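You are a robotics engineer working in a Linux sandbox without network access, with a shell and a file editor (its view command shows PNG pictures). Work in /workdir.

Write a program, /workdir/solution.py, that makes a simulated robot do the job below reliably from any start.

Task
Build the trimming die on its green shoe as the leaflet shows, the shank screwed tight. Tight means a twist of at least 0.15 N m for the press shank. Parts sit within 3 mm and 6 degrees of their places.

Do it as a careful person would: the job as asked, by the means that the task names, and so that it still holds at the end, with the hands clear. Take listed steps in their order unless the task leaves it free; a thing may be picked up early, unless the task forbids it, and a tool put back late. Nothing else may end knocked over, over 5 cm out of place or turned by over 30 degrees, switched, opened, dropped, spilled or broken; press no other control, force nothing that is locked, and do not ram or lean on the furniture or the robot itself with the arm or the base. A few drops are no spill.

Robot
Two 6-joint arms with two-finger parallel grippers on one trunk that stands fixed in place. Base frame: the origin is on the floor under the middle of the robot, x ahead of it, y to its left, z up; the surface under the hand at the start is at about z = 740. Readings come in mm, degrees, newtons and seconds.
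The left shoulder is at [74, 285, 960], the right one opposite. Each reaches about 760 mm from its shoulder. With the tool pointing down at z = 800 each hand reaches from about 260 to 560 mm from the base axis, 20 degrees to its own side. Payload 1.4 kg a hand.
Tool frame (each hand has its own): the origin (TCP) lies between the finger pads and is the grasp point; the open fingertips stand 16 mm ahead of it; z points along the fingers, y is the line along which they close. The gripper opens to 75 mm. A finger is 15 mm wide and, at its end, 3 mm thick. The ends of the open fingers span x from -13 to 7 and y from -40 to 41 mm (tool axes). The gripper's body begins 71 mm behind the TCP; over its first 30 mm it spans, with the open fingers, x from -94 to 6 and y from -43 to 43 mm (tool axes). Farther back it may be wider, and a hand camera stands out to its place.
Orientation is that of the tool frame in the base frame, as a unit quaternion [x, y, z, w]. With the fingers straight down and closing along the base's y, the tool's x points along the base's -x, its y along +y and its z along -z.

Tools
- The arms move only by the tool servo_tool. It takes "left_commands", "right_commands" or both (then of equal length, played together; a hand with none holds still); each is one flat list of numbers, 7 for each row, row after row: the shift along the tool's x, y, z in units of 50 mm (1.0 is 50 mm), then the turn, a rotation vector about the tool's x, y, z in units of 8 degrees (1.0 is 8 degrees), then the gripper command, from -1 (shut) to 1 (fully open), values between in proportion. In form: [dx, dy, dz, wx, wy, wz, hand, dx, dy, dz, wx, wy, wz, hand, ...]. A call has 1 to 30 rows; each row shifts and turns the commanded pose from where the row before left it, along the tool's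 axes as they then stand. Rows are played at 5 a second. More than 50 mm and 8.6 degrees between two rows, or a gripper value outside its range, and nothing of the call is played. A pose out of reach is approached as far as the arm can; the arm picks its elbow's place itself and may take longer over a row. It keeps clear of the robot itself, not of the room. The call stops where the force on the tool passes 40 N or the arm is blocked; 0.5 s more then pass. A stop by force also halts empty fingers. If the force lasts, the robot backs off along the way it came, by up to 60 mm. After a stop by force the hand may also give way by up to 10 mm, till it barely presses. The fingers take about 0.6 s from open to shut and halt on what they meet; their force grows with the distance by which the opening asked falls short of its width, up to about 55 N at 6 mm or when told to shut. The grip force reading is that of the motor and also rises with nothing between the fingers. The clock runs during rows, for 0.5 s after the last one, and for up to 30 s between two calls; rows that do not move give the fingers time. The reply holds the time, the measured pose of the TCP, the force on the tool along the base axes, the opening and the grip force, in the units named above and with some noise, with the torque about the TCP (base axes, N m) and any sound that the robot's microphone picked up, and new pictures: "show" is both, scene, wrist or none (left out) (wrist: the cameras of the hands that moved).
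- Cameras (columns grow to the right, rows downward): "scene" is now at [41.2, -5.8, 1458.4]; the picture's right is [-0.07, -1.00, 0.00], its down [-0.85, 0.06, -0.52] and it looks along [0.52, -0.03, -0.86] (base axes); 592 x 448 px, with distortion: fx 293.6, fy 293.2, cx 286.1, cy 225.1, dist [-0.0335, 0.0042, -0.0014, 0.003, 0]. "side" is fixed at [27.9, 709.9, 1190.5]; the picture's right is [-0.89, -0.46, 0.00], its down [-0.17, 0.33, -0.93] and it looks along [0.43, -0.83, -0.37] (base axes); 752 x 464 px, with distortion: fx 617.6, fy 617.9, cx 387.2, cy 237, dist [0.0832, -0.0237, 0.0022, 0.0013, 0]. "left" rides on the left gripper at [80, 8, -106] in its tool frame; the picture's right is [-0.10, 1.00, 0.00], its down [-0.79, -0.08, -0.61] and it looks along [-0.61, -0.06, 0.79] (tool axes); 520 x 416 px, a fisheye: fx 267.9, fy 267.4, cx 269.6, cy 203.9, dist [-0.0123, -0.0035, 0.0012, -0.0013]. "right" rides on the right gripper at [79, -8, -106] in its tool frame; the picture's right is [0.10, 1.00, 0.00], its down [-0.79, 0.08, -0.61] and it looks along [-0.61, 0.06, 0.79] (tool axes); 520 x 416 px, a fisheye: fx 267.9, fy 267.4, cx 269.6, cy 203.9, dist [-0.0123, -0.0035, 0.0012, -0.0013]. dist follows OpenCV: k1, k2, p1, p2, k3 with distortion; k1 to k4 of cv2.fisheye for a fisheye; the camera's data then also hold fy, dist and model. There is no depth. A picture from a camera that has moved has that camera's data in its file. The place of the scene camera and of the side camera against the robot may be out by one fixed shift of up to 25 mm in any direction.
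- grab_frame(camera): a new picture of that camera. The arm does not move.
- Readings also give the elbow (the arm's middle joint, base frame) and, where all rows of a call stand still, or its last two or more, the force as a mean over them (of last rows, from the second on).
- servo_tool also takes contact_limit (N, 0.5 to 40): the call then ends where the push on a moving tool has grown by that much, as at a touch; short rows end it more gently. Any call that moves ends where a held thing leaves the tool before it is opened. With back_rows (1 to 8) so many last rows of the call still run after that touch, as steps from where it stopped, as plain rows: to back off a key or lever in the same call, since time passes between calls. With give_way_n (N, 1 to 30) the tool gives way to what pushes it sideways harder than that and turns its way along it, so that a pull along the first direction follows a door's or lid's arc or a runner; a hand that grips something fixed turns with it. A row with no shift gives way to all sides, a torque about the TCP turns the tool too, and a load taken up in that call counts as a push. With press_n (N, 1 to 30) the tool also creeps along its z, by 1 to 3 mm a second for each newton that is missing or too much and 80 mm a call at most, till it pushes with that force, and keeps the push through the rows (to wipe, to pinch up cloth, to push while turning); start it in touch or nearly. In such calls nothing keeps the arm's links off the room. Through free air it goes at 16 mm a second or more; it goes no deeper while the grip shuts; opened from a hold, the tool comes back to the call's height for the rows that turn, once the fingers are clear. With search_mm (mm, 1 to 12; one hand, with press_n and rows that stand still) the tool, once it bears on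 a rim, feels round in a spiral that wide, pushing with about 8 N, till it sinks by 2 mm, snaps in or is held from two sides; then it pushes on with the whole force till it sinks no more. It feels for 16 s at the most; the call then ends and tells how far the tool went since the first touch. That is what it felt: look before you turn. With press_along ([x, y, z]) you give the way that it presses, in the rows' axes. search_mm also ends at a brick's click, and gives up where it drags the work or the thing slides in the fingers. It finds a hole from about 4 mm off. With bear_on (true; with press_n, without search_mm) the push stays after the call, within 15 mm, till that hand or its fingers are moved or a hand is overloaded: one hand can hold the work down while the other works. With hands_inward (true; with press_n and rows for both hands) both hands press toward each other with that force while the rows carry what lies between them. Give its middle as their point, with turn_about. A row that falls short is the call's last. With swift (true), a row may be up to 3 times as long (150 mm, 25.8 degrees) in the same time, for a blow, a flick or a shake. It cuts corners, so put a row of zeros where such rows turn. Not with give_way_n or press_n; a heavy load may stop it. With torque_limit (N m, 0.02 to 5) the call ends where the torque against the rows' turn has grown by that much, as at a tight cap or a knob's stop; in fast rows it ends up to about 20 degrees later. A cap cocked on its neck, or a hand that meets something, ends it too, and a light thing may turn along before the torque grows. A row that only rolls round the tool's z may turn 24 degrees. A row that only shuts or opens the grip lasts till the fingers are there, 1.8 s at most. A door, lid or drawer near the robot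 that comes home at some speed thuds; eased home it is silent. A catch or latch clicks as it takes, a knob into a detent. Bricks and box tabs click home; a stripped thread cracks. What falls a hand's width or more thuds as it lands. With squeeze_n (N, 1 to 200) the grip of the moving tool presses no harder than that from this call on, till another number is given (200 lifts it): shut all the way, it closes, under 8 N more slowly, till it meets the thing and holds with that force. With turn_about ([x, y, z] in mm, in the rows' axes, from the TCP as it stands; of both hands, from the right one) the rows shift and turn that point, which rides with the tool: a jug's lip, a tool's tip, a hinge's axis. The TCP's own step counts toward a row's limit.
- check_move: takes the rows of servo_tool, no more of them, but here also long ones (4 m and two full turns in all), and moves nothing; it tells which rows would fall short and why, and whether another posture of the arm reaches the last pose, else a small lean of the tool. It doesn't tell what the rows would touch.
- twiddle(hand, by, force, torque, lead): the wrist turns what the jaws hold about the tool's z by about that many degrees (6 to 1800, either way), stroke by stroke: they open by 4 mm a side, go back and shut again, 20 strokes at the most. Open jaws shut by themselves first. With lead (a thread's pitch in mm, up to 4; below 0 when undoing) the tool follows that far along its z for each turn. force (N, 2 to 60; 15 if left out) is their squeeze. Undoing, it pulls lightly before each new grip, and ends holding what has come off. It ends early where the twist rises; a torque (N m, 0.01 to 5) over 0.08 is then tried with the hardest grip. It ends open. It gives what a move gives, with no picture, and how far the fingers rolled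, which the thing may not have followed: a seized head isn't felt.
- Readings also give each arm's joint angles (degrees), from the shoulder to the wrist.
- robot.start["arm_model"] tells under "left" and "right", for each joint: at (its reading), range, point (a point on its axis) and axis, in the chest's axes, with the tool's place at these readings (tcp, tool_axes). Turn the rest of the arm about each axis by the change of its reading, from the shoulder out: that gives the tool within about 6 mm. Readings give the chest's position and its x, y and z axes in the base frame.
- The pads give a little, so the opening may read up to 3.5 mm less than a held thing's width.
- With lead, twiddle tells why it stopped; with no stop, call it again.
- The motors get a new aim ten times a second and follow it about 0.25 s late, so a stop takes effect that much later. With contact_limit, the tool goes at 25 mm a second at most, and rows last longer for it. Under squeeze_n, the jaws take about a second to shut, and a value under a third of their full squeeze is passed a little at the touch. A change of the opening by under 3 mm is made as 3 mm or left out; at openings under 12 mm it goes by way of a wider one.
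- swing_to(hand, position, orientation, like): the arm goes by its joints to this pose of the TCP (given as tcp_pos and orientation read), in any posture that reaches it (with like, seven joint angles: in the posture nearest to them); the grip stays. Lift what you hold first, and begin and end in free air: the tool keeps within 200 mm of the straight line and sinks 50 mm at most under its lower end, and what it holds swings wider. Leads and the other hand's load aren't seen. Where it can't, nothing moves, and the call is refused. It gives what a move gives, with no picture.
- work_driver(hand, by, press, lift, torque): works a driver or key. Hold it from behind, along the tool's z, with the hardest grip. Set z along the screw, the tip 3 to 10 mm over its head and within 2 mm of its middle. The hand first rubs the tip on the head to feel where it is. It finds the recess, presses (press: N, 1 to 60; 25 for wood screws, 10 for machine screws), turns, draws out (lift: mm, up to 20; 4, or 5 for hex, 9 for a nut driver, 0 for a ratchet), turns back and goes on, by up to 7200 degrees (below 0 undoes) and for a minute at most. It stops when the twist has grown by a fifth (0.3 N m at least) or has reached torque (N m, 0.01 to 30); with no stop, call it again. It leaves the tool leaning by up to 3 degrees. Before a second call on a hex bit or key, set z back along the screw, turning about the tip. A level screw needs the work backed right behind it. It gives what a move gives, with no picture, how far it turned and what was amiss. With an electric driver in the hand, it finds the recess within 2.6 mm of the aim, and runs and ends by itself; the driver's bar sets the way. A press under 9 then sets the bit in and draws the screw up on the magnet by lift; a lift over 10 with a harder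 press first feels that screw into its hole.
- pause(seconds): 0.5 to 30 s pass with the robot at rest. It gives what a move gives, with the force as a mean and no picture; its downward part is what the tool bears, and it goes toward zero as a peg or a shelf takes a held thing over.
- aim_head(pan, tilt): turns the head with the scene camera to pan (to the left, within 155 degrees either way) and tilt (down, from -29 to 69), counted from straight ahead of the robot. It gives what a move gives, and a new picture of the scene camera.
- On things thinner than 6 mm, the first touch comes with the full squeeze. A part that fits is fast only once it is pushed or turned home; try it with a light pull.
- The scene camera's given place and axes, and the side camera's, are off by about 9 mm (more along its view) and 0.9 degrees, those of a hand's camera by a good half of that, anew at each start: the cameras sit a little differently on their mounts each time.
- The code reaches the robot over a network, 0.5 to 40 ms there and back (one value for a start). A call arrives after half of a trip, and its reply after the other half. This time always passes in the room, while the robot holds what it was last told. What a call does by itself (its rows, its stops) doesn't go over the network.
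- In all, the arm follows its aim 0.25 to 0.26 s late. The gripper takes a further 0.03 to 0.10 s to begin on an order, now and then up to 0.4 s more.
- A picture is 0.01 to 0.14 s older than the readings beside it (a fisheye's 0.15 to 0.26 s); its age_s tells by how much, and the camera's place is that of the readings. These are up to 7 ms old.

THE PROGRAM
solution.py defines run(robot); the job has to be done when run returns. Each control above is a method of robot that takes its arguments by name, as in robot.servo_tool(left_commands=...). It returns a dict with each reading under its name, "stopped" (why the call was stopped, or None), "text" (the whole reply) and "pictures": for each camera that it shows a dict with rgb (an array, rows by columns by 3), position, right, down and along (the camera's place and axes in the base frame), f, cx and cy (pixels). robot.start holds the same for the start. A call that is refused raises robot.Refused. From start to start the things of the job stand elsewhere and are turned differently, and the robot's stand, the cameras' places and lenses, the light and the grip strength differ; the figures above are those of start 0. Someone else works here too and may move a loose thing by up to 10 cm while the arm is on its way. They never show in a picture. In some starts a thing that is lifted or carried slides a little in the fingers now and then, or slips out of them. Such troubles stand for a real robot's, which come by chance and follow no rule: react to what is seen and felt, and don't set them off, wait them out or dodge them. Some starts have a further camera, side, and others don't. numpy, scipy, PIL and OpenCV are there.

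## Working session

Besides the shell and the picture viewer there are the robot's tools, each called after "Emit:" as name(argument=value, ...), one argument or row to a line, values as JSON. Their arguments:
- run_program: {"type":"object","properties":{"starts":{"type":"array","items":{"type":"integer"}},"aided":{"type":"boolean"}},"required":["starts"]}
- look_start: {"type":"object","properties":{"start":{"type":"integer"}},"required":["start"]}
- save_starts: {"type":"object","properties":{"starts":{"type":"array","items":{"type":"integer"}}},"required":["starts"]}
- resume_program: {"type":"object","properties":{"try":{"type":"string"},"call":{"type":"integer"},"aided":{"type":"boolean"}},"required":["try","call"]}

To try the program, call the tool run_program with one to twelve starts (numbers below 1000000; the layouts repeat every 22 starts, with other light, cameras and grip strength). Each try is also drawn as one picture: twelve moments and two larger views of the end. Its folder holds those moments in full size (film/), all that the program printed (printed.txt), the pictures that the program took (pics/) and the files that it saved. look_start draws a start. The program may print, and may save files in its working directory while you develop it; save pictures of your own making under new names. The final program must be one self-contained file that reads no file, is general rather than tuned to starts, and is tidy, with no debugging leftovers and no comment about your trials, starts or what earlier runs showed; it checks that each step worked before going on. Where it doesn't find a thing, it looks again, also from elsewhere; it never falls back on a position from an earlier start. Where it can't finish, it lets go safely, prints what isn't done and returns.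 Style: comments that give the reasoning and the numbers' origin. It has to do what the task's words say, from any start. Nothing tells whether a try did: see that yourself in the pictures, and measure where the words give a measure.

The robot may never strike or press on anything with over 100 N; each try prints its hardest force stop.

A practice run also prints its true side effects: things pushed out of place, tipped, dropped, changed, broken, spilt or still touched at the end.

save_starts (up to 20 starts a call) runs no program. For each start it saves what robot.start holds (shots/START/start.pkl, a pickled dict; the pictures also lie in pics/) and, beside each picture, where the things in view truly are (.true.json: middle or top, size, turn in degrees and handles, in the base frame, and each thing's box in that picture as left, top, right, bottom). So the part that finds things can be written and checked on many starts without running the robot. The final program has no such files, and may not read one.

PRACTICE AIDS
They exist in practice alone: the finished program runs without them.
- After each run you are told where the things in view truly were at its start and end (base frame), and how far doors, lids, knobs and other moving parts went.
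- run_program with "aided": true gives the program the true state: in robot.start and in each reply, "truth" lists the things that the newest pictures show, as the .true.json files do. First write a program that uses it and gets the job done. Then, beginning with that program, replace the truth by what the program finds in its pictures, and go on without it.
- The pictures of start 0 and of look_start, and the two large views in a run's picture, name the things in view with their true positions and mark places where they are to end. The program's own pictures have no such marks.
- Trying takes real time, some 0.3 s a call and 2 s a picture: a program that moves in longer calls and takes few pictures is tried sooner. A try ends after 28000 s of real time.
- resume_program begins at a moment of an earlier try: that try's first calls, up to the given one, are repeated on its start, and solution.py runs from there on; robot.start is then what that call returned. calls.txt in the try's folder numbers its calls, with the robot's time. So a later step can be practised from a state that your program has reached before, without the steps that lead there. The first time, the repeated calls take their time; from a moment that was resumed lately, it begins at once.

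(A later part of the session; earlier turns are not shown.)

```bash
cd /workdir && cat src/h_bench.py src/e_parts.py
```

```text
# ---------------------------------------------------------------------------
# The bench: what stands where, and how the arms get about on it and look at it
# ---------------------------------------------------------------------------

PARK = np.array([-60.0, 5, 80, 80, 90, 0])  # swung out to the arm's own side, out of the head camera's view
# Views that cover all that a hand can reach on its own side: the spot looked at, and the spot under the camera.
VIEWS = ((290, 130, 290, 130), (290, 430, 290, 430), (430, 450, 400, 520), (600, 450, 520, 470), (720, 330, 560, 330),
         (560, 200, 500, 230), (430, 280, 330, 280), (400, 20, 380, 60), (640, 60, 480, 140))
ALL_PARTS = box((-500, 2000), (-2000, 2000), (0, 900))  # nothing but the leaflet stands higher
OPEN_HAND = hand_balls(WIDE_OPEN)


class Trouble(Exception):
    """A step has not gone as planned."""


class Bench:
    def __init__(self, robot):
        self.robot, self.calibration = robot, Calibration()
        self.arms = [Arm(robot, name, self.calibration) for name in SIDES]
        self.arm = None  # only one arm is over the bench at a time
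        self.parts, self.held, self.in_hand = [], None, None  # in_hand is the held part's pose in the tool frame
        self.mat, self.greens = None, {}
        self.floor, self.leaflet, self.holders = np.r_[BODY, [ALL_PARTS]], NOTHING, NOTHING

    def things(self, *without):
        return np.concatenate([self.leaflet, self.holders, placed(self.calibration.shoe(), SHOE.solids)]
                              + [part.solids() for part in self.parts if part not in without])

    def solids(self, *without):
        return np.concatenate([self.floor, self.things(*without)])

    def of_kind(self, kind, built):
        return [part for part in self.parts if part.kind is kind and (part.seat is not None) == built]

    def free_seats(self, kind):
        return [seat for seat in kind.seats if not any(seat is part.seat for part in self.parts)]

    def use(self, arm):
        if self.arm not in (arm, None):
            self.go(PARK, 0)
        self.arm = arm

    def must(self, moved):
        if not moved:
            raise Trouble(f"the arm did not get there: {self.arm.stop}")

    def go(self, q, rest=3):
        balls = hand_balls(WIDE_OPEN * (self.arm.grip + 1) / 2 if self.held is None else self.arm.gap)
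        if self.held:
            points = carry(self.in_hand, self.held.kind.points)
            balls = np.r_[balls, np.c_[points, np.zeros(len(points))]]
        path = route(self.arm, q, self.solids(self.held), balls) if np.isfinite(q).all() else None
        if path is None:
            raise Trouble("no clear way for the arm")
        self.must(self.arm.follow(path, 0.7 if self.held else 1.0, rest))

    def update_poses(self):
        for part in self.parts:
            if part.seat is not None:
                part.T = self.calibration.shoe() @ part.seat @ shift(z=part.proud)
        if self.held:
            self.held.T = self.arm.tool() @ self.in_hand

    def look(self):
        """A picture from the hand, which also serves to calibrate if the shoe is in it."""
        shot = self.arm.shoot()
        self.update_poses()
        shot.shoe = self.calibration.learn_from_shoe(
            shot, np.concatenate([self.holders] + [part.solids() for part in self.parts]))
        self.update_poses()
        return shot

    def views(self, target, ranges, aside, high=True):
        """Postures from which the arm in use sees a spot, and the camera's places."""
        q, eyes = viewpoints(self.arm, target, ranges, aside, 3000)
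        good = arm_clearance(self.arm, q, np.r_[self.solids(), [ALL_PARTS] if high else NOTHING], OPEN_HAND) > 15
        good &= ~hidden(np.r_[BODY, self.leaflet], target, eyes)
        return q[good], eyes[good]

    def tour(self, postures):
        """Takes the arm through some postures, each time to the nearest that is left."""
        postures = list(postures)
        while postures:
            try:
                self.go(postures.pop(np.argmin([travel(q, self.arm.q) for q in postures])))
                yield
            except Trouble:
                continue  # the other views will have to do

    def calibrate(self):
        """Eight pictures of the shoe from postures as different as can be; two of them also show the fingers."""
        arm, shoe = self.arm, self.calibration.shoe()[:3, 3]
        q, eyes = self.views(shoe, (200, 430), 25)
        good = (angle(eyes - shoe, UP) < 52) & (eyes[:, 0] < shoe[0] + 40)
        q, eyes = q[good], eyes[good]
        chosen = [np.argmin(angle(eyes - shoe, UP) + abs(norm(eyes - shoe) - 300) / 5)]
        while len(chosen) < 8:
            chosen.append(norm(q[:, None] - q[chosen]).min(1).argmax())
        self.go(q[chosen[0]], 0)  # the plainest view comes first, while the errors are largest
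        shots = []
        for _ in self.tour(q[chosen]):
            shots.append(arm.shoot())
            if len(shots) <= 2:
                self.calibration.learn_from_fingers(arm, shots[-1])
                shots[-1].T = self.calibration.camera(*shots[-1].taken)
            shots[-1].shoe = self.calibration.learn_from_shoe(shots[-1])
            arm.set_opening(20 if len(shots) == 1 else WIDE_OPEN)
        if sum(shot.shoe.used for shot in shots) < 5:
            raise Trouble("the hand cameras do not find the shoe")
        return shots

    def sweep(self):
        """Pictures of the bench on the side of the arm in use."""
        postures = []
        for x, y, eye_x, eye_y in VIEWS:
            q, eyes = self.views(np.array([x, y * self.arm.side, MAT_TOP]), (280, 380), 12)
            if len(q):
                postures.append(q[np.argmin(norm(eyes - (eye_x, eye_y * self.arm.side, 1050)) + 0.3 * travel(q, self.arm.q))])
        return [self.look() for _ in self.tour(postures)]

    def circle(self, spot, count, ranges=(220, 320), slant=40, high=True):
        """Pictures of a spot from directions as different as can be, with the arm on its side."""
        self.use(self.arms[0] if spot[1] > 0 else self.arms[1])
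        self.arm.set_opening(WIDE_OPEN)
        q, eyes = self.views(spot, ranges, 12, high)
        if not len(q):
            return []
        ways = unit(eyes - spot)
        penalty = np.maximum(angle(ways, UP) - slant, 0) + 0.03 * travel(q, self.arm.q)
        chosen = [np.argmin(penalty + 0.3 * abs(angle(ways, UP) - slant / 2))]
        while len(chosen) < count:
            chosen.append(np.argmax(angle(ways[:, None], ways[chosen]).min(1) - 2 * penalty))
        return [self.look() for _ in self.tour(q[chosen])]

    def survey(self, shots, supports=NOTHING):
        for shot in shots:
            shot.T = self.calibration.camera(*shot.taken)
            shot.ignore(self.leaflet)
        return Survey(shots, self.greens, self.mat, np.r_[placed(self.mat, MAT.solids), supports],
                      np.r_[self.leaflet, self.holders, placed(self.calibration.shoe(), SHOE.solids)])

    def take_stock(self):
        """Finds the shoe with the head, calibrates on it, and then finds all else with the hands."""
        for arm in self.arms:
            arm.set_opening(WIDE_OPEN)
            arm.follow([PARK])
        overview = Shot(self.robot.aim_head(pan=0, tilt=58)["pictures"]["scene"])
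        shoe = Fit([overview], SHOE, find_green(overview, SHOE, SHOE_TOP, np.arange(0, 180, 6), (88, 99)),
                   spread(9, 9, 3, 1, 1, 5)).T
        self.calibration.set_shoe(shoe, 15, 2.5)
        # Until it is found, the leaflet is taken to stand anywhere behind the shoe.
        self.leaflet = np.array([box((shoe[0, 3] + 70, 2000), shoe[1, 3] + np.array([-220, 220]), (0, 975))])
        shots = []
        for arm in self.arms:
            self.use(arm)
            shots += self.calibrate() + self.sweep()
        self.find_fixtures(shots, shift(*(self.calibration.shoe() - shoe)[:2, 3])
                           @ find_green(overview, MAT, MAT_TOP, np.arange(-24, 25, 3), (55, 85)))
        survey = self.survey(shots)
        # Large and coloured parts come first, so that no small steel part is taken for a piece of them.
        for kind in (PLATE, STRIPPER, COLLAR, SPRING, BUSH, PUNCH, BLOCK, SHANK, PILLAR, PIN):
            self.add_parts(survey, kind)
        self.find_battens(survey)

    def find_fixtures(self, shots, mat):
        shoe = placed(self.calibration.shoe(), SHOE.solids)
        self.mat = Fit(shots[::2], MAT, mat, spread(9, 9, 0.1, 0.01, 0.01, 2), shoe).T
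        spots = carry(self.mat, [(x, y, 0) for x in range(-120, 121, 12) for y in range(-390, 391, 12)])
        for side in SIDES.values():
            self.greens[side] = np.median(np.vstack([sample(chroma(shot.rgb), shot.pixel(spots[view_worth(shot, spots, shoe) > 0]))
                                                     for shot in shots if shot.taken[0] == side]), 0)
        self.leaflet = self.holders = NOTHING
        survey, on_mat = self.survey(shots), carry(inv(self.mat), PLAN)
        leaflet = survey.fixture(LEAFLET, "grey", 6, np.arange(-20, 21, 4), on_mat[..., 0] > 120, spread(10, 30, 0.1, 0.01, 0.5, 3))
        rack = survey.fixture(RACK, "wood", 22, np.arange(-90, 270, 10), self.within(-30), spread(4, 4, 0.5, 0.01, 0.01, 5))
        self.leaflet, self.holders = placed(leaflet.T, LEAFLET.solids), placed(rack.T, RACK.solids)
        self.floor = np.r_[BODY, [box((160, 2000), (-2000, 2000), (0, TABLE_TOP - BRUSH))],
                           placed(shift(z=-BRUSH) @ self.mat, MAT.solids)]

    def find_battens(self, survey):
        allowed = self.within(-30) & (distance_to(survey.blockers, survey.ground + UP) > 55)
        battens = survey.fixture(BATTENS, "wood", 8, np.arange(-30, 31, 5), allowed, spread(4, 4, 0.5, 0.01, 0.01, 3), self.things())
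        self.holders = np.r_[self.holders, placed(battens.T, BATTENS.solids)]

    def within(self, margin):
        """The spots of the plan that are on the mat, or by that much beside it."""
        return (abs(carry(inv(self.mat), PLAN)[..., :2]) < MAT_HALF + margin).all(-1)

    def add_parts(self, survey, kind, allowed=None):
        missing = len(kind.seats) - sum(part.kind is kind for part in self.parts)
        # In front of the mat the table ends within 85 mm, and the floor beyond is as grey as steel.
        allowed = (self.within(140) if allowed is None else allowed) & (carry(inv(self.mat), PLAN)[..., 0] > -MAT_HALF[0] - 85)
        found = survey.parts(kind, missing, np.concatenate([NOTHING] + [part.solids() for part in self.parts]), allowed)
        self.parts += found
        return found

    def search(self, kind, spot=None):
        """Looks for a part that is not where it was thought to be: around a spot, or else all over the bench."""
        if spot is None:
            shots, allowed = [], self.within(300)
            for arm in self.arms:
                self.use(arm)
                arm.set_opening(WIDE_OPEN)
                shots += self.sweep()
        else:
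            shots, allowed = self.circle(np.r_[spot[:2], MAT_TOP], 5), norm(PLAN[..., :2] - spot[:2]) < 170
        under = [placed(self.calibration.shoe(), SHOE.solids), NOTHING if kind.propped else self.holders]
        under += [part.solids() for part in self.parts if part.seat is not None and not part.kind.round]
        return self.add_parts(self.survey(shots, np.concatenate(under)), kind, allowed)
# ---------------------------------------------------------------------------
# The parts. Each has its origin in its middle and z up as it is built in. The sizes
# were measured by fitting these shapes to pictures from the hand cameras.
# ---------------------------------------------------------------------------

TABLE_TOP, MAT_TOP, SHOE_TOP = 740.0, 752.0, 784.0
BRUSH = 1.5  # the bench counts as this much lower, since fingertips on so soft an arm may brush it
MAT_HALF = np.array([134.0, 400.0])
DOWEL_PLACES = [(x, y) for x in (-38, 38) for y in (-25, 25)]
PILLAR_PLACES = [(-76, 0), (76, 0)]
SHOE = Shape([prism(oblong((-105, 105), (-54.9, 54.9)), (-31, 0), step=7),
              prism(oval(30.5, 10.7), (-31, 0), hole=True),
              *[prism(oval(6.2, x=x, y=y), (-31, 0), hole=True) for x, y in DOWEL_PLACES],
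              *[prism(oval(8.2, x=x, y=y), (-31, 0), hole=True) for x, y in PILLAR_PLACES]],
             [box((-105, 105), (-55, 55), (-32, 0))])  # its origin is on its top

MAT = Shape([prism(oblong(*np.outer(MAT_HALF, (-1, 1))), (-12, 0), step=15)], [box(*np.outer(MAT_HALF, (-1, 1)), (-12, 0))])
RACK = Shape([prism(oblong((-46, 46), (-95, 95)), (0, 22), step=6),
              *[prism(oval(6.3, x=-25, y=y), (0, 22), hole=True) for y in (-75, -25, 25, 75)]],
             [box((-47, 47), (-95, 95), (0, 22))])
BARS = [((-76, 76), (-62, -48)), ((-76, 76), (48, 62)), ((-8, 8), (-48, 48))]
BATTENS = Shape([prism(oblong(*bar), (0, 8)) for bar in BARS], [box(*bar, (0, 8)) for bar in BARS])


def leaflet():
    """An A3 sheet that leans back at 62 degrees; its origin is the middle of its foot."""
    edges = prism(oblong((0, 297), (-210, 210)), (-1, 0), step=12)
    edges[:, :12] = carry(ry(-62), edges[:, :12].reshape(-1, 3)).reshape(-1, 12)
    return Shape([edges], [hull([(x, y, z) for y in (-210, 210) for x, z in ((1, 0), (190, 0), (141, 262))])])


LEAFLET = leaflet()


def tube(radius, height, bore=0.0):
    return turned([(radius, -height / 2), (radius, height / 2)], (bore, bore))


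def plate(thickness, opening, hole):
    z = (-thickness / 2, thickness / 2)
    return Shape([prism(oblong((-96, 96), (-22.9, 22.9)), z, step=6), prism(oval(*opening), z, hole=True),
                  *[prism(oval(hole, x=x), z, hole=True) for x, _ in PILLAR_PLACES]], [box((-96, 96), (-23, 23), z)])


def die_block():
    z, notch = (-9, 9), oval(32, 11.6, y=19, start=0, end=-181)
    return Shape([prism(np.r_[[(-52, 19.2), (-52, -19.2), (52, -19.2), (52, 19.2)], notch], z),
                  *[prism(oval(6.8, x=x, y=-5.5), z, hole=True) for x in (-38, 38)]],
                 [box((-52, 52), (-19.3, 7.5), z),
                  *[hull([(end * x, y, h) for x, y in ((12, 7.5), (27, 12), (32, 19.3), (52, 19.3), (52, 0), (12, 0))
                          for h in z]) for end in (-1, 1)]])


def punch():
    blade, head, stud = (-26, 16), (16, 26), (26, 38)
    return Shape([prism(oval(30, 10), blade), prism(oblong((-36.6, 36.6), (-15.6, 15.6)), head), prism(oval(4.5), stud)],
                 [drum(30, blade, 10), box((-37, 37), (-16, 16), head), drum(4.7, stud)])


JAW_ROOM = 6.0  # between a part and each open finger: three times the arm's usual miss
PAD = np.array([(0, 4), (0, 8), (0, 12), (3, 12)], float)  # spots on a finger's pad, as (x, z)


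def grips(width, face, middles, pitches=range(-180, 180, 6), rolls=(0,), base=np.eye(4), extra=0.0):
    """Ways to close the jaws along y on a face (x range, z range), with a pad's middle near one of the
    given (x, z): the tool's poses in the part's frame, the width, and a cost for a weak or skew hold."""
    k, spot, pitch, roll = (v.ravel() for v in np.meshgrid(range(len(middles)), range(len(PAD)), pitches, rolls))
    aside, ahead = PAD[spot].T
    x, z = np.array(middles, float)[k].T
    G = shift(x, 0, z) @ rx(roll) @ tilted(0, pitch) @ shift(-aside, 0, -ahead)
    points = np.array([(u, 0, v) for u in np.arange(face[0][0], face[0][1] + 0.1, 2) for v in np.arange(*face[1], 1.0)])
    across, _, along = np.moveaxis(carry(inv(G), points + 0.5 * UP), -1, 0)
    on = ((-14 < along) & (along < TIP - 1) & (across < FINGER_EDGE - 1)
          & (across > np.interp(-along, -FINGER[:, 0], FINGER[:, 1]) + 1))
    count = on.sum(1) + 1e-9
    scatter = sum((on * v ** 2).sum(1) / count - ((on * v).sum(1) / count) ** 2 for v in (across, along))
    span = np.sqrt(12 * np.maximum(scatter, 0))  # the length of a line of contact that resists twisting as well
    cost = (12 / np.maximum(span, 1)) ** 2 + (ahead / 12) ** 3 + (roll / 5) ** 2 + (x / 10) ** 2 + (np.minimum(abs(pitch), 70) / 70) ** 2
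    good = span > 5.5
    return base @ G[good], np.full(good.sum(), width), cost[good] + extra


class Kind:
    """What is known about one kind of part, and the seats (poses in the shoe's frame) that it goes to."""

    def __init__(self, name, colour, shape, ways, seats, lead, weight, push=6.0, turns=24, flips=False, rests=(0,), propped=0):
        self.name, self.colour, self.shape, self.seats, self.flips = name, colour, shape, seats, flips
        self.grips, self.widths, self.costs = (np.concatenate(column) for column in zip(*ways))
        self.gaps = np.minimum(self.widths + 2 * JAW_ROOM, WIDE_OPEN)
        self.lead = lead  # how far above its seat it first meets what guides it
        self.weight, self.push = weight, push  # newtons; the push is what it gets at its seat
        self.round, self.propped = turns > 2, propped
        self.spins = rz(np.arange(turns) * 360 / turns)
        self.likes = np.concatenate([self.spins, self.spins @ rx(180)]) if flips else self.spins
        points = shape.edges[shape.edges[:, 12] != RIM, :3]
        _, picks = np.unique(np.round(points / 7), axis=0, return_index=True)
        self.points, self.corners = points[picks], points[ConvexHull(points).vertices]
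        self.rests = [shift(z=-carry(rx(a), self.corners)[:, 2].min()) @ rx(a) for a in rests]  # on a level at z = 0
        self.stands = self.rests + ([shift(z=propped - self.corners[:, 2].min())] if propped else [])
        balls = hand_balls(self.gaps.min())
        self.outer_balls = balls[ConvexHull(balls[:, :3]).vertices]
        self.outer_places = np.c_[self.outer_balls[:, :3], np.ones(len(self.outer_balls))] @ self.grips.swapaxes(1, 2)


def seats(places, z):
    return [shift(x, y, z) for x, y in places]


def round_grips(radius, z, middles, **more):
    return [grips(2 * radius, ((0, 0), z), [(0, m) for m in middles], **more)]


def flat_grips(width, x, z, middles, base=np.eye(4)):
    return [grips(width, ((-x, x), z), middles, range(-66, 67, 6), range(-12, 13, 4), base)]


PIN = Kind("dowel pin", "grey", turned([(5.3, -22), (5.8, -21), (5.8, 21), (5.3, 22)]), round_grips(6, (-21, 21), (12, 15, 18)),
           seats(DOWEL_PLACES, -6), 28, 0.4, 18, flips=True, rests=(0, 90))
BLOCK = Kind("die block", "grey", die_block(), [way for turn in (0, 180)
                                        for way in flat_grips(27.6, 16, (-9, 9), [(0, 2), (0, 6)], shift(y=-5.5) @ rz(turn))],
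             [rz(turn) @ shift(0, -19.5, 9) for turn in (0, 180)], 16, 4.0, turns=1)
PILLAR = Kind("guide pillar", "grey", tube(7.8, 122), round_grips(8, (-60, 60), (15, 30, 45, 54)), seats(PILLAR_PLACES, 33), 28, 1.9, 14, flips=True, rests=(90,), propped=6)
COLLAR = Kind("stop collar", "red", tube(12.9, 23.6, 8.6), round_grips(13, (-12, 12), (0, 4, 8)),
              seats(PILLAR_PLACES, 12), 94, 0.4, flips=True, rests=(0, 90))
STRIPPER = Kind("stripper plate", "grey", plate(8, (33.8, 13.8), 9.2), flat_grips(46, 30, (-4, 4), [(x, z) for x in (-8, 0, 8) for z in (0, 3)]),
                [shift(z=28)], 70, 4.0, turns=2, propped=8)
SPRING = Kind("die spring", "yellow", tube(13.5, 27.4, 8.6), round_grips(13.5, (-14, 14), (0, 4, 8)),
              seats(PILLAR_PLACES, 46), 62, 0.2, flips=True, rests=(0, 90))
PLATE = Kind("punch plate", "blue", plate(10, (32, 12.2), 11.7), flat_grips(46, 30, (-5, 5), [(x, z) for x in (-8, 0, 8) for z in (0, 3)]),
             [shift(z=65)], 34, 5.3, turns=2, propped=8)
BUSH = Kind("guide bush", "orange", turned([(11.2, -8.8), (11.2, 0.7), (14.3, 0.7), (14.3, 8.8)], (8.7, 8.7)),
            round_grips(14.4, (1, 9), (3.5, 5, 6.5)) + round_grips(11.3, (-9, -1), (-6,)), seats(PILLAR_PLACES, 69), 34, 0.4, 14, rests=(0, 66, 90, 180))
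PUNCH = Kind("punch", "grey", punch(), flat_grips(32, 30, (16, 26), [(x, z) for x in (-8, 0, 8) for z in (20, 23)])
             + round_grips(30, (-26, 10), (-20, -14, -7, 0), base=rz(90), extra=2),
             [shift(z=54)], 42, 4.9, turns=2, rests=(0, 82))
SHANK = Kind("press shank", "grey", turned([(12.3, -20), (12.3, 4), (10, 4.5), (12.3, 14), (12.3, 18), (10.5, 20)], (4.8, 0)),
             round_grips(12.5, (-19, 19), (-12, -4, 4, 12)), [shift(z=100)], 12, 1.2, rests=(0, 90, 180))
KINDS = [PIN, BLOCK, PILLAR, COLLAR, STRIPPER, SPRING, PLATE, BUSH, PUNCH, SHANK]  # in the leaflet's order


class Part:
    def __init__(self, kind, T, leaning=False):
        self.kind, self.T, self.leaning = kind, T, leaning
        self.seat, self.proud = None, 0.0  # once it is built in: its pose in the shoe's frame, and how far above that it is

    def solids(self):
        return placed(self.T, self.kind.shape.solids)
```

```bash
cd /workdir && cat src/g_plan.py src/d_space.py src/f_find.py
```

```text
# ---------------------------------------------------------------------------
# Choosing grips, and stops on the way for a part that cannot go to its seat in one move
# ---------------------------------------------------------------------------

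HOVER = 45.0  # back from a grip, from where the camera sees the part past the fingertips
MOVE_COST = 8.0  # a further move is as bad as a grip with barely a millimetre of room


def raised(arm, T, height):
    """Joint angles for a tool pose lifted by that much, and drawn in a little if the arm is at full stretch."""
    q = arm.joints_for(shift(z=height) @ T)
    inward = unit((arm_base(arm.side) - T[:3, 3]) * (1, 1, 0))
    return q if joint_room(q) > 2 else arm.joints_for(shift(*(UP + 0.4 * inward) * height) @ T)


def cramp(distances, balls):
    """The cost of little room; an error of the hand's angle counts for more far from the fingertips."""
    room = ((distances - balls[:, 3]) / (1 + norm(balls[:, :3] - TIP * UP) / 70)).min(-1)
    return np.where(room > 1.0, (3 / np.maximum(room, 1.0)) ** 2, np.inf)


class Stances:
    """How an arm can hold a part at pose T: a cost for each grip and each of the poses that look alike.

    The hand comes and goes along its fingers, and has to carry the part as far as rise above T.
    """

    def __init__(self, arm, kind, T, solids, rise, likes, seat=None):
        self.arm, self.kind, self.likes, self.poses, self.seat = arm, kind, likes, T @ likes, seat
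        self.solids = solids, placed(T, kind.shape.solids)
        # As a first bound only the bench is in the way.
        floor = min(carry(T, kind.corners)[:, 2].min(), MAT_TOP) - BRUSH
        self.costs = cramp(np.einsum("lk,gbk->glb", self.poses[:, 2], kind.outer_places) - floor, kind.outer_balls)
        at = np.nonzero(np.isfinite(self.costs))
        tools = self.tools(*at)
        room = np.where(tools[:, 2, 2] < 0.2, joint_room(arm.joints_for(tools)), -1)  # never from below
        for lift, back in ((rise, 0), (0, HOVER)):
            near = room > 1
            room[near] = np.minimum(room[near], joint_room(arm.joints_for(shift(z=lift) @ tools[near] @ shift(z=-back))))
        self.reach = np.full_like(self.costs, np.inf)
        self.reach[at] = np.where(room > 1, 6 / np.maximum(room, 1), np.inf)
        self.reach += 2 * (kind.round and abs(T[2, 2]) < 0.5)  # it may roll
        self.costs += self.reach
        self.best, self.checked = self.costs.min(1), np.zeros(len(kind.grips), bool)

    def tools(self, grips, likes):
        return self.poses[likes] @ self.kind.grips[grips]

    def check(self, grips):
        """Takes everything in the way into account for those grips; this is slow, so it is done on demand."""
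        grips = grips[~self.checked[grips]]
        for gap in np.unique(self.kind.gaps[grips]):
            chosen = grips[self.kind.gaps[grips] == gap]
            rows, likes = np.nonzero(np.isfinite(self.costs[chosen]))
            at, balls = (chosen[rows], likes), hand_balls(gap)
            distances = distance_to(np.concatenate(self.solids), carry(self.tools(*at), balls[:, :3]))
            self.costs[at] = self.reach[at] + cramp(distances, balls)
        self.checked[grips], self.best[grips] = True, self.costs[grips].min(1)

    def like(self, grip):
        return self.costs[grip].argmin()

    def prefer_long_strokes(self):
        """Adds a cost for how few degrees the hand can turn the part clockwise from each stance."""
        self.check(np.arange(len(self.best)))
        free, self.strokes = self.costs < 5, np.zeros(self.costs.shape)
        for k in range(1, len(self.likes)):
            free = free & np.roll(self.costs < 5, k, 1)
            self.strokes += free * 360 / len(self.likes)
        self.costs += (120 / (self.strokes + 15)) ** 2
        self.best = self.costs.min(1)


Move = namedtuple("Move", "cost part grip source target")


def cheapest_moves(kind, starts, stops, goals, most=3):
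    """The cheapest chain of moves from a start over any stops to a goal, as (cost, [(grip, from, to)]).

    Each place is a list of Stances, one for each arm. Chains are tried on the bounds, and the
    grips in them are checked, until one holds up.
    """
    places = starts + stops + goals
    first, last = len(starts), len(starts) + len(stops)
    while True:
        table = np.array([[stances.best for stances in place] for place in places])  # place, arm, grip
        to_go, rounds = np.r_[np.full(last, np.inf), np.zeros(len(goals))], []
        for _ in range(most if stops else 1):
            onward = (table + to_go[:, None, None])[first:]
            rounds.append((onward.argmin(0) + first, onward.min(0) + kind.costs + MOVE_COST))
            to_go[:last] = (table[:last] + rounds[-1][1]).min((1, 2))
        here, chain, sure = to_go[:first].argmin(), [], True
        cost = to_go[here]
        while np.isfinite(cost) and here < last:
            targets, onward = rounds.pop()
            totals = table[here] + onward
            arm, grip = np.unravel_index(totals.argmin(), totals.shape)
            there = targets[arm, grip]
            chain.append((grip, places[here][arm], places[there][arm]))
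            rivals = np.argsort(table[here, arm] + table[there, arm] + kind.costs, kind="stable")[:40]
            for stances in chain[-1][1:]:
                sure &= stances.checked[grip]
                stances.check(np.union1d(rivals, grip))
            here = there
        if sure:
            return cost, chain


def resting_places(kind, mat, things, count=8):
    """Poses in which a part could be set down on the roomiest spots of the mat."""
    inside = lambda points: (MAT_HALF - abs(carry(inv(mat), points)[..., :2])).min(-1)
    spots = carry(mat, [(x, y, 0) for x in range(-105, 106, 15) for y in range(-375, 376, 15)])
    worth = np.min([distance_to(things, spots + 4 * UP), distance_to(things, spots + 20 * UP),
                    inside(spots) + 25, np.full(len(spots), 75)], 0) - spots[:, 0] / 20
    places = []
    for _ in range(count):
        spot = spots[worth.argmax()]
        worth[norm(spots - spot) < 85] = -np.inf
        for rest in kind.rests:
            turns = 1 if kind.round and abs(rest[2, 2]) > 0.5 else 12 if kind.flips or len(kind.spins) == 2 else 24
            places += list(shift(*spot) @ rz(15 * np.arange(turns)) @ rest)
    points = carry(np.array(places), kind.points)
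    return np.array(places)[(distance_to(things, points).min(1) > 10) & (inside(points).min(1) > 3)]


def next_move(arms, kind, starts, goals, mat, bench, things):
    """The first move of the best way to build in a part of that kind, or None.

    starts has each loose part with the things around it, goals each free seat with its pose in the room.
    """
    def place(T, around, rise, likes, seat=None):
        solids = np.concatenate([bench, around])
        return [Stances(arm, kind, T, solids, rise, likes, seat) for arm in arms]

    sources = [place(part.T, around, 30, kind.likes) for part, around in starts]
    # A part may be let go 2 mm above its seat.
    targets = [place(shift(z=2) @ T, things, kind.lead + 10, kind.spins, seat) for seat, T in goals]
    cost, chain = cheapest_moves(kind, sources, [], targets)
    if cost > 2 * MOVE_COST + 6:  # no chain of two moves costs less
        stops = [place(T, things, 30, kind.likes) for T in resting_places(kind, mat, things)]
        cost, chain = cheapest_moves(kind, sources, stops, targets)
    if not chain:
        return None
    part = next(part for (part, _), source in zip(starts, sources) if chain[0][1] in source)
    return Move(cost, part, *chain[0])
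# ---------------------------------------------------------------------------
# Clearance and routes
# ---------------------------------------------------------------------------

# The robot's own platform, neck and arm bases, as check_move reports them.
BODY = np.array([box((-200, 160), (-450, 450), (780, 850)), drum(50, (850, 1500)),
                 *[drum(62, (850, 1010), x=60, y=y) for y in (-300, 300)]])


def hand_balls(gap):
    """The gripper as balls (x, y, z, radius), close enough together that no pin fits between."""
    balls = []
    for z in np.r_[TIP - 1.2, 11, 6, 0, np.arange(-7, -60, -8.0)]:
        end, thick = (np.interp(-z, -FINGER[:, 0], FINGER[:, k]) for k in (1, 2))
        r = thick / 2
        xs = np.linspace(FINGER_EDGE - 0.8 * r, end + r, max(3, round((FINGER_EDGE - end) / (5 + r))))
        balls += [(x, side * (gap / 2 + r), z, r) for x in xs for side in (-1, 1)]
    balls += [(x, y, -76, 18) for x in np.linspace(-82, -9, 4) for y in np.linspace(-32, 32, 4)]
    balls += [(-44, 0, z, 36) for z in (-105, -135, -166)]
    balls += [(x, 0, -122, 12) for x in (0, 22, 44, 66)] + [(88, y, -119, 17) for y in (-8, 8)]
    return np.array(balls)


def ball_clearance(solids, T, balls):
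    return (distance_to(solids, carry(T, balls[:, :3])) - balls[:, 3]).min(-1)


def arm_clearance(arm, q, solids, balls):
    """The least room around the hand's balls, and around the wrist and forearm (45 mm thick)."""
    F = arm.links(q)
    wrist, elbow = F[3][..., :3, 3], F[2][..., :3, 3]
    limb = np.stack([F[4][..., :3, 3], wrist, 0.7 * wrist + 0.3 * elbow, 0.4 * wrist + 0.6 * elbow], -2)
    return np.minimum(ball_clearance(solids, F[6], balls), distance_to(solids, limb).min(-1) - 45)


def travel(a, b):
    """The effort of a joint move, in degrees of the big joints."""
    return norm((a - b) * (1, 1, 1, 0.6, 0.6, 0.4))


def route(arm, goal, solids, balls, margin=14.0):
    """Joint angles that take the arm to the goal and pass the solids by the margin, or None."""
    def clear(a, b, room_at_ends):
        moves = carry(arm.links(np.array([a, (a + b) / 2, b]))[6], balls[::4, :3])
        count = int(norm(np.diff(moves, axis=0)).max(1).sum() / 16) + 3
        t = np.linspace(0, 1, count)
        # Next to an end that is tight itself, only ask that the room opens up on the way.
        wanted = np.minimum(margin, np.minimum(room_at_ends[0] + 2 * t * count, room_at_ends[1] + 2 * (1 - t) * count))
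        return all((arm_clearance(arm, a + t[part, None] * (b - a), solids, balls) > wanted[part] - 1).all()
                   for part in (slice(count // 2 % 4, None, 4), slice(None)))

    def ways_up(q):
        T, room = arm.links(q)[6], arm_clearance(arm, q, solids, balls)
        inward = unit((arm_base(arm.side) - T[:3, 3]) * (1, 1, 0))
        offsets = np.array([UP * up + inward * back for up, back in
                            ((35, 0), (80, 0), (80, 60), (140, 0), (140, 100), (210, 60), (210, 180), (40, 120))])
        raised = arm.joints_for(shift(*offsets.T) @ T)
        return [(q, room)] + [(v, margin) for v in raised[joint_room(raised) > 1] if clear(q, v, (room, margin))]

    start = arm.joints()
    ends = arm_clearance(arm, np.array([start, goal]), solids, balls)
    if clear(start, goal, ends):
        return [goal]
    ups, downs = ways_up(start), ways_up(goal)
    pairs = sorted(((a, b) for a in ups for b in downs),
                   key=lambda p: travel(start, p[0][0]) + travel(p[0][0], p[1][0]) + travel(p[1][0], goal))
    for (a, room_a), (b, room_b) in pairs:
        if clear(a, b, (room_a, room_b)):
            return [a, b, goal]
    for (a, room_a), (b, room_b) in pairs[::-1]:
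        over = np.r_[(a[0] + b[0]) / 2, 0, 85, 80, (a[4:] + b[4:]) / 2]  # drawn in and high up
        if clear(a, over, (room_a, margin)) and clear(over, b, (margin, room_b)):
            return [a, over, b, goal]
    return None


def tilted(yaw, pitch, roll=0.0):
    """A tool pointing down, turned by yaw, its fingers swung away from the camera's side by pitch."""
    return rz(yaw) @ ry(-np.asarray(pitch, float)) @ rx(roll) @ DOWN


def viewpoints(arm, target, ranges, aside=15.0, count=1500):
    """Random postures whose camera has the target well clear of the fingers; with the camera's places."""
    rng = np.random.default_rng(1)
    towards = heading(target - arm_base(arm.side))
    T = tilted(towards + rng.uniform(-115, 115, count), rng.uniform(-40, 50, count), rng.uniform(-30, 30, count))
    camera = T @ arm.calibration.mount(arm.side)
    sight = camera @ ry(rng.uniform(-aside, aside, count)) @ rx(rng.uniform(18, 28, count))
    eyes = target - sight[:, :3, 2] * rng.uniform(*ranges, (count, 1))
    q = arm.joints_for(moved_to(T, eyes - camera[:, :3, 3]))
    good = joint_room(q) > 6
    return q[good], eyes[good]
# ---------------------------------------------------------------------------
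# Finding things. Many shots vote on the colour at each spot above the bench; patches of a
# thing's colour and outline are candidates, and a fit of its edges confirms and places them.
# ---------------------------------------------------------------------------

CELL = 3.0
PLAN = np.stack(np.meshgrid(np.arange(165, 840, CELL), np.arange(-660, 661, CELL), [0.0], indexing="ij"), -1)[:, :, 0]
# (log red/green, log blue/green), less the mat's in the same camera, which cancels its colour cast.
COLOURS = {"green": (-0.03, 0), "wood": (0.36, -0.18), "grey": (0.21, 0.15), "blue": (-0.19, 0.63),
           "red": (0.95, 0), "yellow": (0.38, -0.75), "orange": (0.6, -0.27)}


def chroma(rgb):
    light = np.log(cv2.GaussianBlur(rgb, (0, 0), 0.7).astype(np.float32) + 10)
    return light[..., ::2] - light[..., 1:2]


def view_worth(shot, points, blockers=()):
    """How well a shot shows points: by nearness and steepness, and 0 where they are out of its sight."""
    to_eye = shot.T[:3, 3] - points
    worth = np.maximum(unit(to_eye)[:, 2] - 0.25, 0) * (300 / norm(to_eye)) ** 3
    at = np.nonzero(worth > 0.015)[0]
    at = at[shot.shows(points[at])]
    seen = np.zeros(len(points))
    seen[at] = worth[at] * ~hidden(blockers, shot.T[:3, 3], points[at], grow=-3)
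    return seen


def best_views(shots, point, blockers=(), count=5):
    worth = np.array([view_worth(shot, point[None], blockers)[0] for shot in shots])
    return [shots[k] for k in np.argsort(-worth)[:count] if worth[k] > 0]


def patches(values, solids, heights, yaws, count, allowed=True, rim=14.0):
    """Where in the plan the outline of some solids stands out most against a rim around it, as (contrast, pose)."""
    reach = -solids[..., 3].min() * 1.42 + rim
    span = CELL * np.arange(-(reach // CELL), reach // CELL + 1)
    grid = np.stack(np.meshgrid(span, span, heights, indexing="ij"), -1)
    contrasts = []
    for yaw in yaws:
        apart = distance_to(placed(rz(yaw), solids), grid).min(-1)
        inside, around = np.clip(0.5 - apart / CELL, 0, 1), (apart > 2) & (apart < 2 + rim)
        contrasts.append(cv2.filter2D(values, -1, inside / inside.sum() - around / around.sum()))
    best, turn, found = np.where(allowed, np.max(contrasts, 0), -1), np.argmax(contrasts, 0), []
    for _ in range(count):
        at = np.unravel_index(best.argmax(), best.shape)
        found.append((best[at], shift(*PLAN[at]) @ rz(yaws[turn[at]])))
        best[norm(PLAN - PLAN[at]) < 4 + 0.4 * reach] = -1
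    return found


def find_green(shot, shape, level, yaws, percentiles):
    """In the head camera's picture the shoe is the greenest 3 % of the plan, and the mat the next 20 %."""
    green = sample(chroma(shot.rgb), shot.pixel(PLAN + level * UP)) @ (-0.67, -0.33)
    _, T = patches(np.clip(green, *np.percentile(green, percentiles)), shape.solids, [-1], yaws, 1, rim=20)[0]
    return shift(z=level) @ T


def ground(solids, points):
    """The height of the highest of some solids under each point, or else the table's."""
    level = np.full(np.shape(points)[:-1], TABLE_TOP)
    for planes in solids:
        z, up = -(points[..., :2] @ planes[:, :2].T + planes[:, 3]) / (planes[:, 2] + 1e-9), planes[:, 2] > -1e-9
        top = z[..., up].min(-1)
        level = np.where((top > level) & (top > z[..., ~up].max(-1)), top, level)
    return level


def settle(kind, T, supports, axis):
    """Lets a part down onto the supports; astride an edge along that axis it tips for as long as its middle sinks."""
    poses = moved_to(steps_poses(np.outer(np.radians(np.arange(-44, 45, 2)), np.r_[0, 0, 0, axis])) @ T, T[:3, 3])
    points = carry(poses, kind.points)
    lift, k = (ground(supports, points) - points[..., 2]).max(1), len(poses) // 2
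    for step in (-1, 1):
        while 0 < k < len(poses) - 1 and lift[k + step] < lift[k] - 0.02:
            k += step
    return shift(z=lift[k]) @ poses[k]


def doubt(T, mm, degrees, leaning):
    """How far off a part's pose may be; one that lies flat can only shift and turn on its support."""
    tilt = 4 if leaning else 0.7
    return in_frame(T, spread(mm, mm, 2 if leaning else 0.7, tilt, tilt, degrees))


class Survey:
    """What some shots show of the bench. Parts may lie on the supports; the blockers hide what is behind them."""

    def __init__(self, shots, greens, mat, supports, blockers):
        self.shots, self.mat, self.supports, self.blockers, self.shares = shots, mat, supports, blockers, {}
        self.ground = PLAN + ground(supports, PLAN)[..., None] * UP
        self.labels = []
        for shot in shots:
            colour = chroma(shot.rgb) - greens[shot.taken[0]]
            self.labels.append(np.argmin([((colour - np.float32(c)) ** 2).sum(-1) for c in COLOURS.values()], 0).astype(np.uint8))

    def share(self, colour, height):
        """For each spot of the plan, the share of the shots that show that colour so high above the bench."""
        height = 6 * round(height / 6)
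        if height not in self.shares:
            points = self.ground.reshape(-1, 3) + height * UP
            votes = np.zeros((len(COLOURS), len(points)), np.float32)
            for shot, labels in zip(self.shots, self.labels):
                worth = view_worth(shot, points, self.blockers)
                at = np.nonzero(worth)[0]
                u, v = np.round(shot.pixel(points[at])).astype(int).T
                votes[labels[v, u], at] += worth[at]
            self.shares[height] = (votes / (votes.sum(0) + 0.03)).reshape(-1, *PLAN.shape[:2])
        return self.shares[height][list(COLOURS).index(colour)]

    def fixture(self, shape, colour, height, yaws, allowed, cov, others=NOTHING):
        """The best fit of a thing that stands on the bench and has its origin there."""
        _, T = patches(self.share(colour, height), shape.solids, [height - 2], yaws, 1, allowed)[0]
        T = shift(z=ground(self.supports, T[:3, 3])) @ T
        views = best_views(self.shots, T[:3, 3] + height * UP, count=8)
        return Fit(views, shape, T, cov, np.concatenate([self.blockers, others]))

    def parts(self, kind, count, others, allowed):
        """Up to that many parts of a kind, the likeliest first."""
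        found, blockers = [], np.concatenate([self.blockers, others])
        for rest in kind.stands:
            lying = abs(rest[2, 2]) < 0.5
            height = rest[2, 3] + 5 if lying else carry(rest, kind.corners)[:, 2].max()
            free = allowed & (distance_to(blockers, self.ground + max(height - 3, 4) * UP) > 3)
            yaws = np.arange(0, 180, 10 if lying or not kind.round else 180)
            # An outline does not tell a part's ends apart, and a squat one does not even tell its direction.
            sides = np.ptp(carry(rest, kind.corners)[:, :2], axis=0)
            period = 360 if len(kind.spins) == 1 or (lying and not kind.flips) else 180
            ends = range(0, period, 30 if lying and sides.max() < 1.6 * sides.min() else 180)
            for contrast, T in patches(self.share(kind.colour, height), placed(rest, kind.shape.solids),
                                       np.arange(3, height, 6), yaws, 2 * count + 3, free):
                if contrast > 0.15:
                    fits = [self.confirm(kind, T @ rz(end) @ rest, blockers) for end in ends]
                    fit = max(fits, key=lambda fit: fit.score)
                    if fit.count > 40 and distance_to(others, carry(fit.T, kind.points)).min() > -3:
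                        fit.rank = (fit.score + 0.4 * contrast) * (0.5 + 0.5 * self.stands_out(fit))
                        found.append(fit)
        parts = []
        for fit in sorted(found, key=lambda fit: -fit.rank):
            if fit.rank > 0.3 and all(norm((fit.T - part.T)[:3, 3]) > 14 for part in parts):
                parts.append(Part(kind, fit.T, fit.leaning))
                parts[-1].fit = fit
        self.spare = parts[count:]
        return parts[:count]

    def stands_out(self, fit):
        """The share of a fit's outline that has bare bench (green or wood) beside it."""
        beside = [cv2.remap(self.labels[self.shots.index(s.shot)], np.float32(s.uv + 4 * s.normals)[None], None,
                            cv2.INTER_NEAREST)[0, s.outline] for s in fit.sights]
        return np.mean(np.r_[np.hstack(beside), 9] < 2)

    def confirm(self, kind, T, blockers):
        """The best fit among the ways in which a part may have settled within a few millimetres of a candidate."""
        propped = carry(T, kind.corners)[:, 2].min()  # by the rack or the battens
        fits = []
        for aside in (0, -3, 3, -7, 7):
            for across, along in (self.mat[:3, :2].T, self.mat[:3, 1::-1].T):
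                guess = shift(z=propped) @ settle(kind, shift(*aside * across) @ T, self.supports, along)
                if all(angle(guess[2, :3], fit.guess[2, :3]) > 5 or abs(guess - fit.guess)[2, 3] > 3 for fit in fits):
                    leaning = angle(guess[2, :3], T[2, :3]) > 1 or 0.05 < abs(T[2, 2]) < 0.5
                    fits.append(Fit(best_views(self.shots, guess[:3, 3], blockers), kind.shape, guess,
                                    doubt(guess, 3, 6, leaning), blockers))
                    fits[-1].guess, fits[-1].leaning = guess, leaning
        return max(fits, key=lambda fit: fit.score - 0.04 * fit.leaning)
```

```bash
cd /workdir && cat dev/tr.py dev/show.py dev/full.py build.py dev/ck.py; ls dev tmp | head -120
```

```text
"""Logging by wrapping methods (development only)."""
from ck import *
import sol,inspect,ck
JOB=[None]; OFF=np.zeros(3)
def wrap(cls,name,after=None,before=None):
    f=getattr(cls,name)
    def g(*a,**k):
        if before: before(*a,**k)
        r=f(*a,**k)
        if after: after(r,*a,**k)
        return r
    setattr(cls,name,g)
def fmt(v,n=1): return '['+' '.join(('%.*f'%(n,x)).replace('-0.0','0') if abs(x)<.05 and n==1 else '%.*f'%(n,x) for x in np.ravel(v))+']'
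def roomstep(A,B):
    """B less A, along the room's axes"""
    return np.r_[B[:3,3]-A[:3,3],np.degrees(Rotation.from_matrix(B[:3,:3]@A[:3,:3].T).as_rotvec())]
def caller():
    f=sys._getframe(2)
    while f and not(f.f_code.co_filename.endswith('sol.py') and f.f_code.co_name not in('glide','follow','bring','<lambda>','<genexpr>','<listcomp>','sight','look','must')): f=f.f_back
    return f.f_code.co_name if f else ''
short=lambda k:k.name.split()[0 if k is STRIPPER else -1]
def true_near(job,kind,T):
    name={'punch':'trimming punch'}.get(kind.name,kind.name); tt=[t for t in job.robot.last.get('truth',[]) if t['name']==name]
    if not tt: return ''
    t=min(tt,key=lambda t:norm(t['centre']-T[:3,3])); d=t['centre']-T[:3,3]
    o=[t['centre']-job.calibration.shoe()[:3,3] for t in job.robot.last.get('truth',[]) if t['name']=='die shoe']
    if o: OFF[:2]=o[0][:2]
    return ' TRUE%s tilt %d/%.0f'%(fmt(d-OFF),t['tilt'],angle(T[:3,2],UP)) if norm(d)<150 else ''
def after_follow(r,a,path,pace=1.,rest=0,free=True,**k):
    job=JOB[0]; H=job.in_hand if job and job.held else np.eye(4); T=a.tool()@H; goal=a.links(np.array(path[-1]))[6]@H
    S=inv(a.calibration.shoe())
    log('   %d'%(ck.BASE+a.robot.n),a.name[0],caller(),'at',fmt((S@T)[:3,3]),'miss',fmt(roomstep(S@goal,S@T)),'load %.0f'%a.load[0],'F',fmt(a.force,0),'gap %.1f'%a.gap,'' if r else 'STOP '+str(a.stop))
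    if not r: log('! stop in',caller(),ck.BASE+a.robot.n,a.stop)
wrap(Arm,'follow',after_follow)
def after_sight(f,job,part,shots,cov):
    shot=shots[-1]; c=caller(); n=overlay(shot,[(part.kind.shape,f.T,job.things(part),(255,0,255))],c); S=inv(job.calibration.shoe())
    log('  fit',c,short(part.kind),'pic',n,'shoe %.2f/%d%s'%(shot.shoe.score,shot.shoe.count,'' if shot.shoe.used else 'x'),'score %.2f/%d'%(f.score,f.count),'moved',fmt(roomstep(S@part.T,S@f.T))+true_near(job,part.kind,f.T))
    if c in('check_hold','lifted'): log('  held',c,short(part.kind),true_near(job,part.kind,part.T))
    os.makedirs('fits',exist_ok=True); pickle.dump((c,part.kind.name,shot.picture,shot.T,shot.free,part.T,cov,job.things(part),f.T,f.score,[t for t in job.robot.last.get('truth',[])],job.arm.tool(),OFF),open('fits/%03d.pkl'%n,'wb'))
wrap(Job,'sight',after_sight)
def after_plan(m,job,kind):
    if m is None: return log('PLAN',short(kind),'none')
    G=kind.grips[m.grip]; u=m.source; T=u.poses[u.like(m.grip)]@G
    log('PLAN',short(kind),m.source.arm.name[0],'cost %.0f'%m.cost,'at',fmt(m.part.T[:3,3],0),'tilt %.0f'%angle(m.part.T[:3,2],UP),'grip',fmt(G[:3,3],0),'pitch %.0f/%.0f'%(angle(T[:3,2],-UP),angle(G[:3,2],-UP)),'seat' if m.target.seat is not None else 'to '+fmt(m.target.poses[0][:3,3],0))
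wrap(Job,'plan',after_plan)
wrap(Job,'step',before=lambda job,kind:save(job,short(kind)))
wrap(Job,'tighten',before=lambda job,*a:save(job,'tighten'))
wrap(Job,'recover',before=lambda job,t:log('! TROUBLE',ck.BASE+job.robot.n,t))
wrap(Job,'shut_on',lambda r,job,w,*a:log('  shut gap %.1f of %.1f'%(job.arm.gap,w),fmt(getattr(job,'stroke',[]),2)))
wrap(Job,'check_hold',lambda r,job:log('  hold step',fmt(np.r_[r[2][:3],np.degrees(r[2][3:])])) if r else 0)
wrap(Job,'lower',lambda r,job,*a:log('  left %.1f'%r))
wrap(Job,'press_home',lambda r,job,p:log('  pressed %.1f'%p.proud))
def after_add(found,job,sv,kind,*a):
    tr=truth(start_no()%22) if not job.robot.last.get('truth') or len(sv.shots)>20 else job.robot.last['truth']; out=[]
    for p in found:
        d=[t['centre']-p.T[:3,3] for t in tr if t['name']==kind.name]
        out.append('%.2f'%p.fit.rank+fmt(p.T[:3,3],0)+'t%.0f'%angle(p.T[:3,2],UP)+('e%.0f'%norm(np.array(d)).min() if d else ''))
    log('FOUND',short(kind),*out)
wrap(Bench,'add_parts',after_add)
"""show.py RUN [level 0..3] [from call] [to call]"""
import sys,re,glob
for d in sorted(glob.glob('/workdir/runs/'+sys.argv[1]+('' if '_' in sys.argv[1] else '_*'))):
    lev=int(sys.argv[2]) if len(sys.argv)>2 else 0; lo,hi=(list(map(int,sys.argv[3:]))+[0,9999][len(sys.argv[3:]):])[:2]; n=0; print('##',d.split('/')[-1])
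    for l in open(d+'/log.txt').read().split('\n'):
        m=re.match(r'(?:   |== checkpoint )(\d+)',l); n=int(m.group(1)) if m else n
        depth=3 if l.startswith('   ') else 2 if l.startswith('  ') else 1 if l.startswith(('PLAN','FOUND','==','shoe')) else 0
        if l.startswith(('  File','    ')): depth=0
        if depth<=lev and lo<=n<=hi and l and not(lev==3 and ' go at' in l): print(re.sub(r' +',' ',l).replace('-0 ','0 ').replace('checkpoint ','')[:170])
from tr import *
def main(robot):
    job=restore(robot); fresh=job is None; job=JOB[0]=job or Job(robot)
    if fresh: job.take_stock(); log('shoe',fmt(job.calibration.x[-3:]))
    try: job.build(); print('done')
    except Trouble as t: print('GAVE UP',t); log('! GAVE UP',t)
import glob,sys,os,shutil,time
src='\n\n'.join(open(f).read().rstrip('\n')+'\n' for f in sorted(glob.glob('/workdir/src/*.py')))
open('/workdir/dev/sol.py','w').write(src)
if len(sys.argv)>1:
    if sys.argv[1]=='final': open('/workdir/solution.py','w').write(src)
    else: open('/workdir/solution.py','w').write("import sys\nsys.path.insert(0,'/workdir/dev')\nimport harness, %s as m\ndef run(robot):\n    harness.run(robot, m.main)\n"%sys.argv[1])
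print(src.count('\n'),'lines')
"""Checkpoints for resume_program, and logging helpers."""
from tw import *
import io
SEATS={id(s):('seat',k.name,i) for k in KINDS for i,s in enumerate(k.seats)}
class Pk(pickle.Pickler):
    def persistent_id(s,o): return 'robot' if isinstance(o,(Rec,Replay)) else ('kind',o.name) if isinstance(o,Kind) else SEATS.get(id(o))
class Un(pickle.Unpickler):
    def persistent_load(s,i): return s.robot if i=='robot' else NAMES[i[1]] if i[0]=='kind' else NAMES[i[1]].seats[i[2]]
BASE=0
def save(job,tag=''):
    n=BASE+job.robot.n; os.makedirs('ck',exist_ok=True)
    for a in job.arms: a.reply=strip(a.reply)
    for p in job.parts: p.__dict__.pop('fit',None)
    Pk(open('ck/%03d_%.1f.pkl'%(n,job.robot.last['clock']),'wb')).dump(job); log('== checkpoint',n,tag,'t=%.0f'%job.robot.last['clock'])
def restore(robot,file=None):
    global BASE
    if file is None:
        if robot.start.get('clock',0)==0: return None
        folder,BASE=open('/workdir/dev/resume.txt').read().split(); BASE=int(BASE); file=glob.glob('/workdir/runs/%s/ck/%03d_*'%(folder,BASE))[0]
    u=Un(open(file,'rb')); u.robot=robot; return u.load()
def start_no(): return int(os.getcwd().split('start')[1].split('_')[0])
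def deg(T): d=step_of(T); return np.r_[d[:3],np.degrees(d[3:])]
NPIC=[0]
def overlay(shot,items,tag=''):
    im=cv2.resize(np.ascontiguousarray((255*(shot.rgb[:,:,::-1]/255.)**.75).astype(np.uint8)),None,fx=2,fy=2,interpolation=cv2.INTER_CUBIC)
    for shape,T,bl,col in items:
        for u in Sight(shot,shape,T,bl).uv: cv2.circle(im,tuple(np.round(u*2+.5).astype(int)),1,col,-1)
    cv2.putText(im,tag,(5,25),0,.8,(0,0,255),2); os.makedirs('ov',exist_ok=True); NPIC[0]+=1; cv2.imwrite('ov/%03d.jpg'%NPIC[0],im); return NPIC[0]
dev:
__pycache__
ck.py
data.py
e1.py
e2.py
e3.py
e4.py
e5.py
e6.py
e7.py
e8.py
e9.py
ed.py
full.py
harness.py
mont.py
ov.py
resume.txt
show.py
sol.py
survey.py
tr.py
tw.py

tmp:
a.png
b.png
c1.py
c2.py
c3.py
c4.py
c5.py
c6.py
col.pkl
d1.py
d2.py
d3.py
d4.py
d5.py
d6.py
d7.py
det0.pkl
det1.pkl
det10.pkl
det11.pkl
det12.pkl
det13.pkl
det14.pkl
det15.pkl
det16.pkl
det17.pkl
det18.pkl
det19.pkl
det2.pkl
det20.pkl
det21.pkl
det3.pkl
det4.pkl
det5.pkl
det6.pkl
det7.pkl
det8.pkl
det9.pkl
ed1.py
ft0.pkl
ft1.pkl
ft10.pkl
ft11.pkl
ft12.pkl
ft13.pkl
ft14.pkl
ft15.pkl
ft16.pkl
ft17.pkl
ft18.pkl
ft19.pkl
ft2.pkl
ft20.pkl
ft21.pkl
ft3.pkl
ft4.pkl
ft5.pkl
ft6.pkl
ft7.pkl
ft8.pkl
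ft9.pkl
g0.py
g1.py
g2.py
k0.py
k1.py
k2.py
k3.py
m1.py
m2.py
o1.txt
o2.txt
o3.txt
p1.py
pnp.pkl
ps1.pkl
r1.py
recs.pkl
s1.py
s2.py
s3.py
side0.png
side1.png
side2.png
side3.png
survey.pkl
t.py
v0.py
v1.py
v2.py
```

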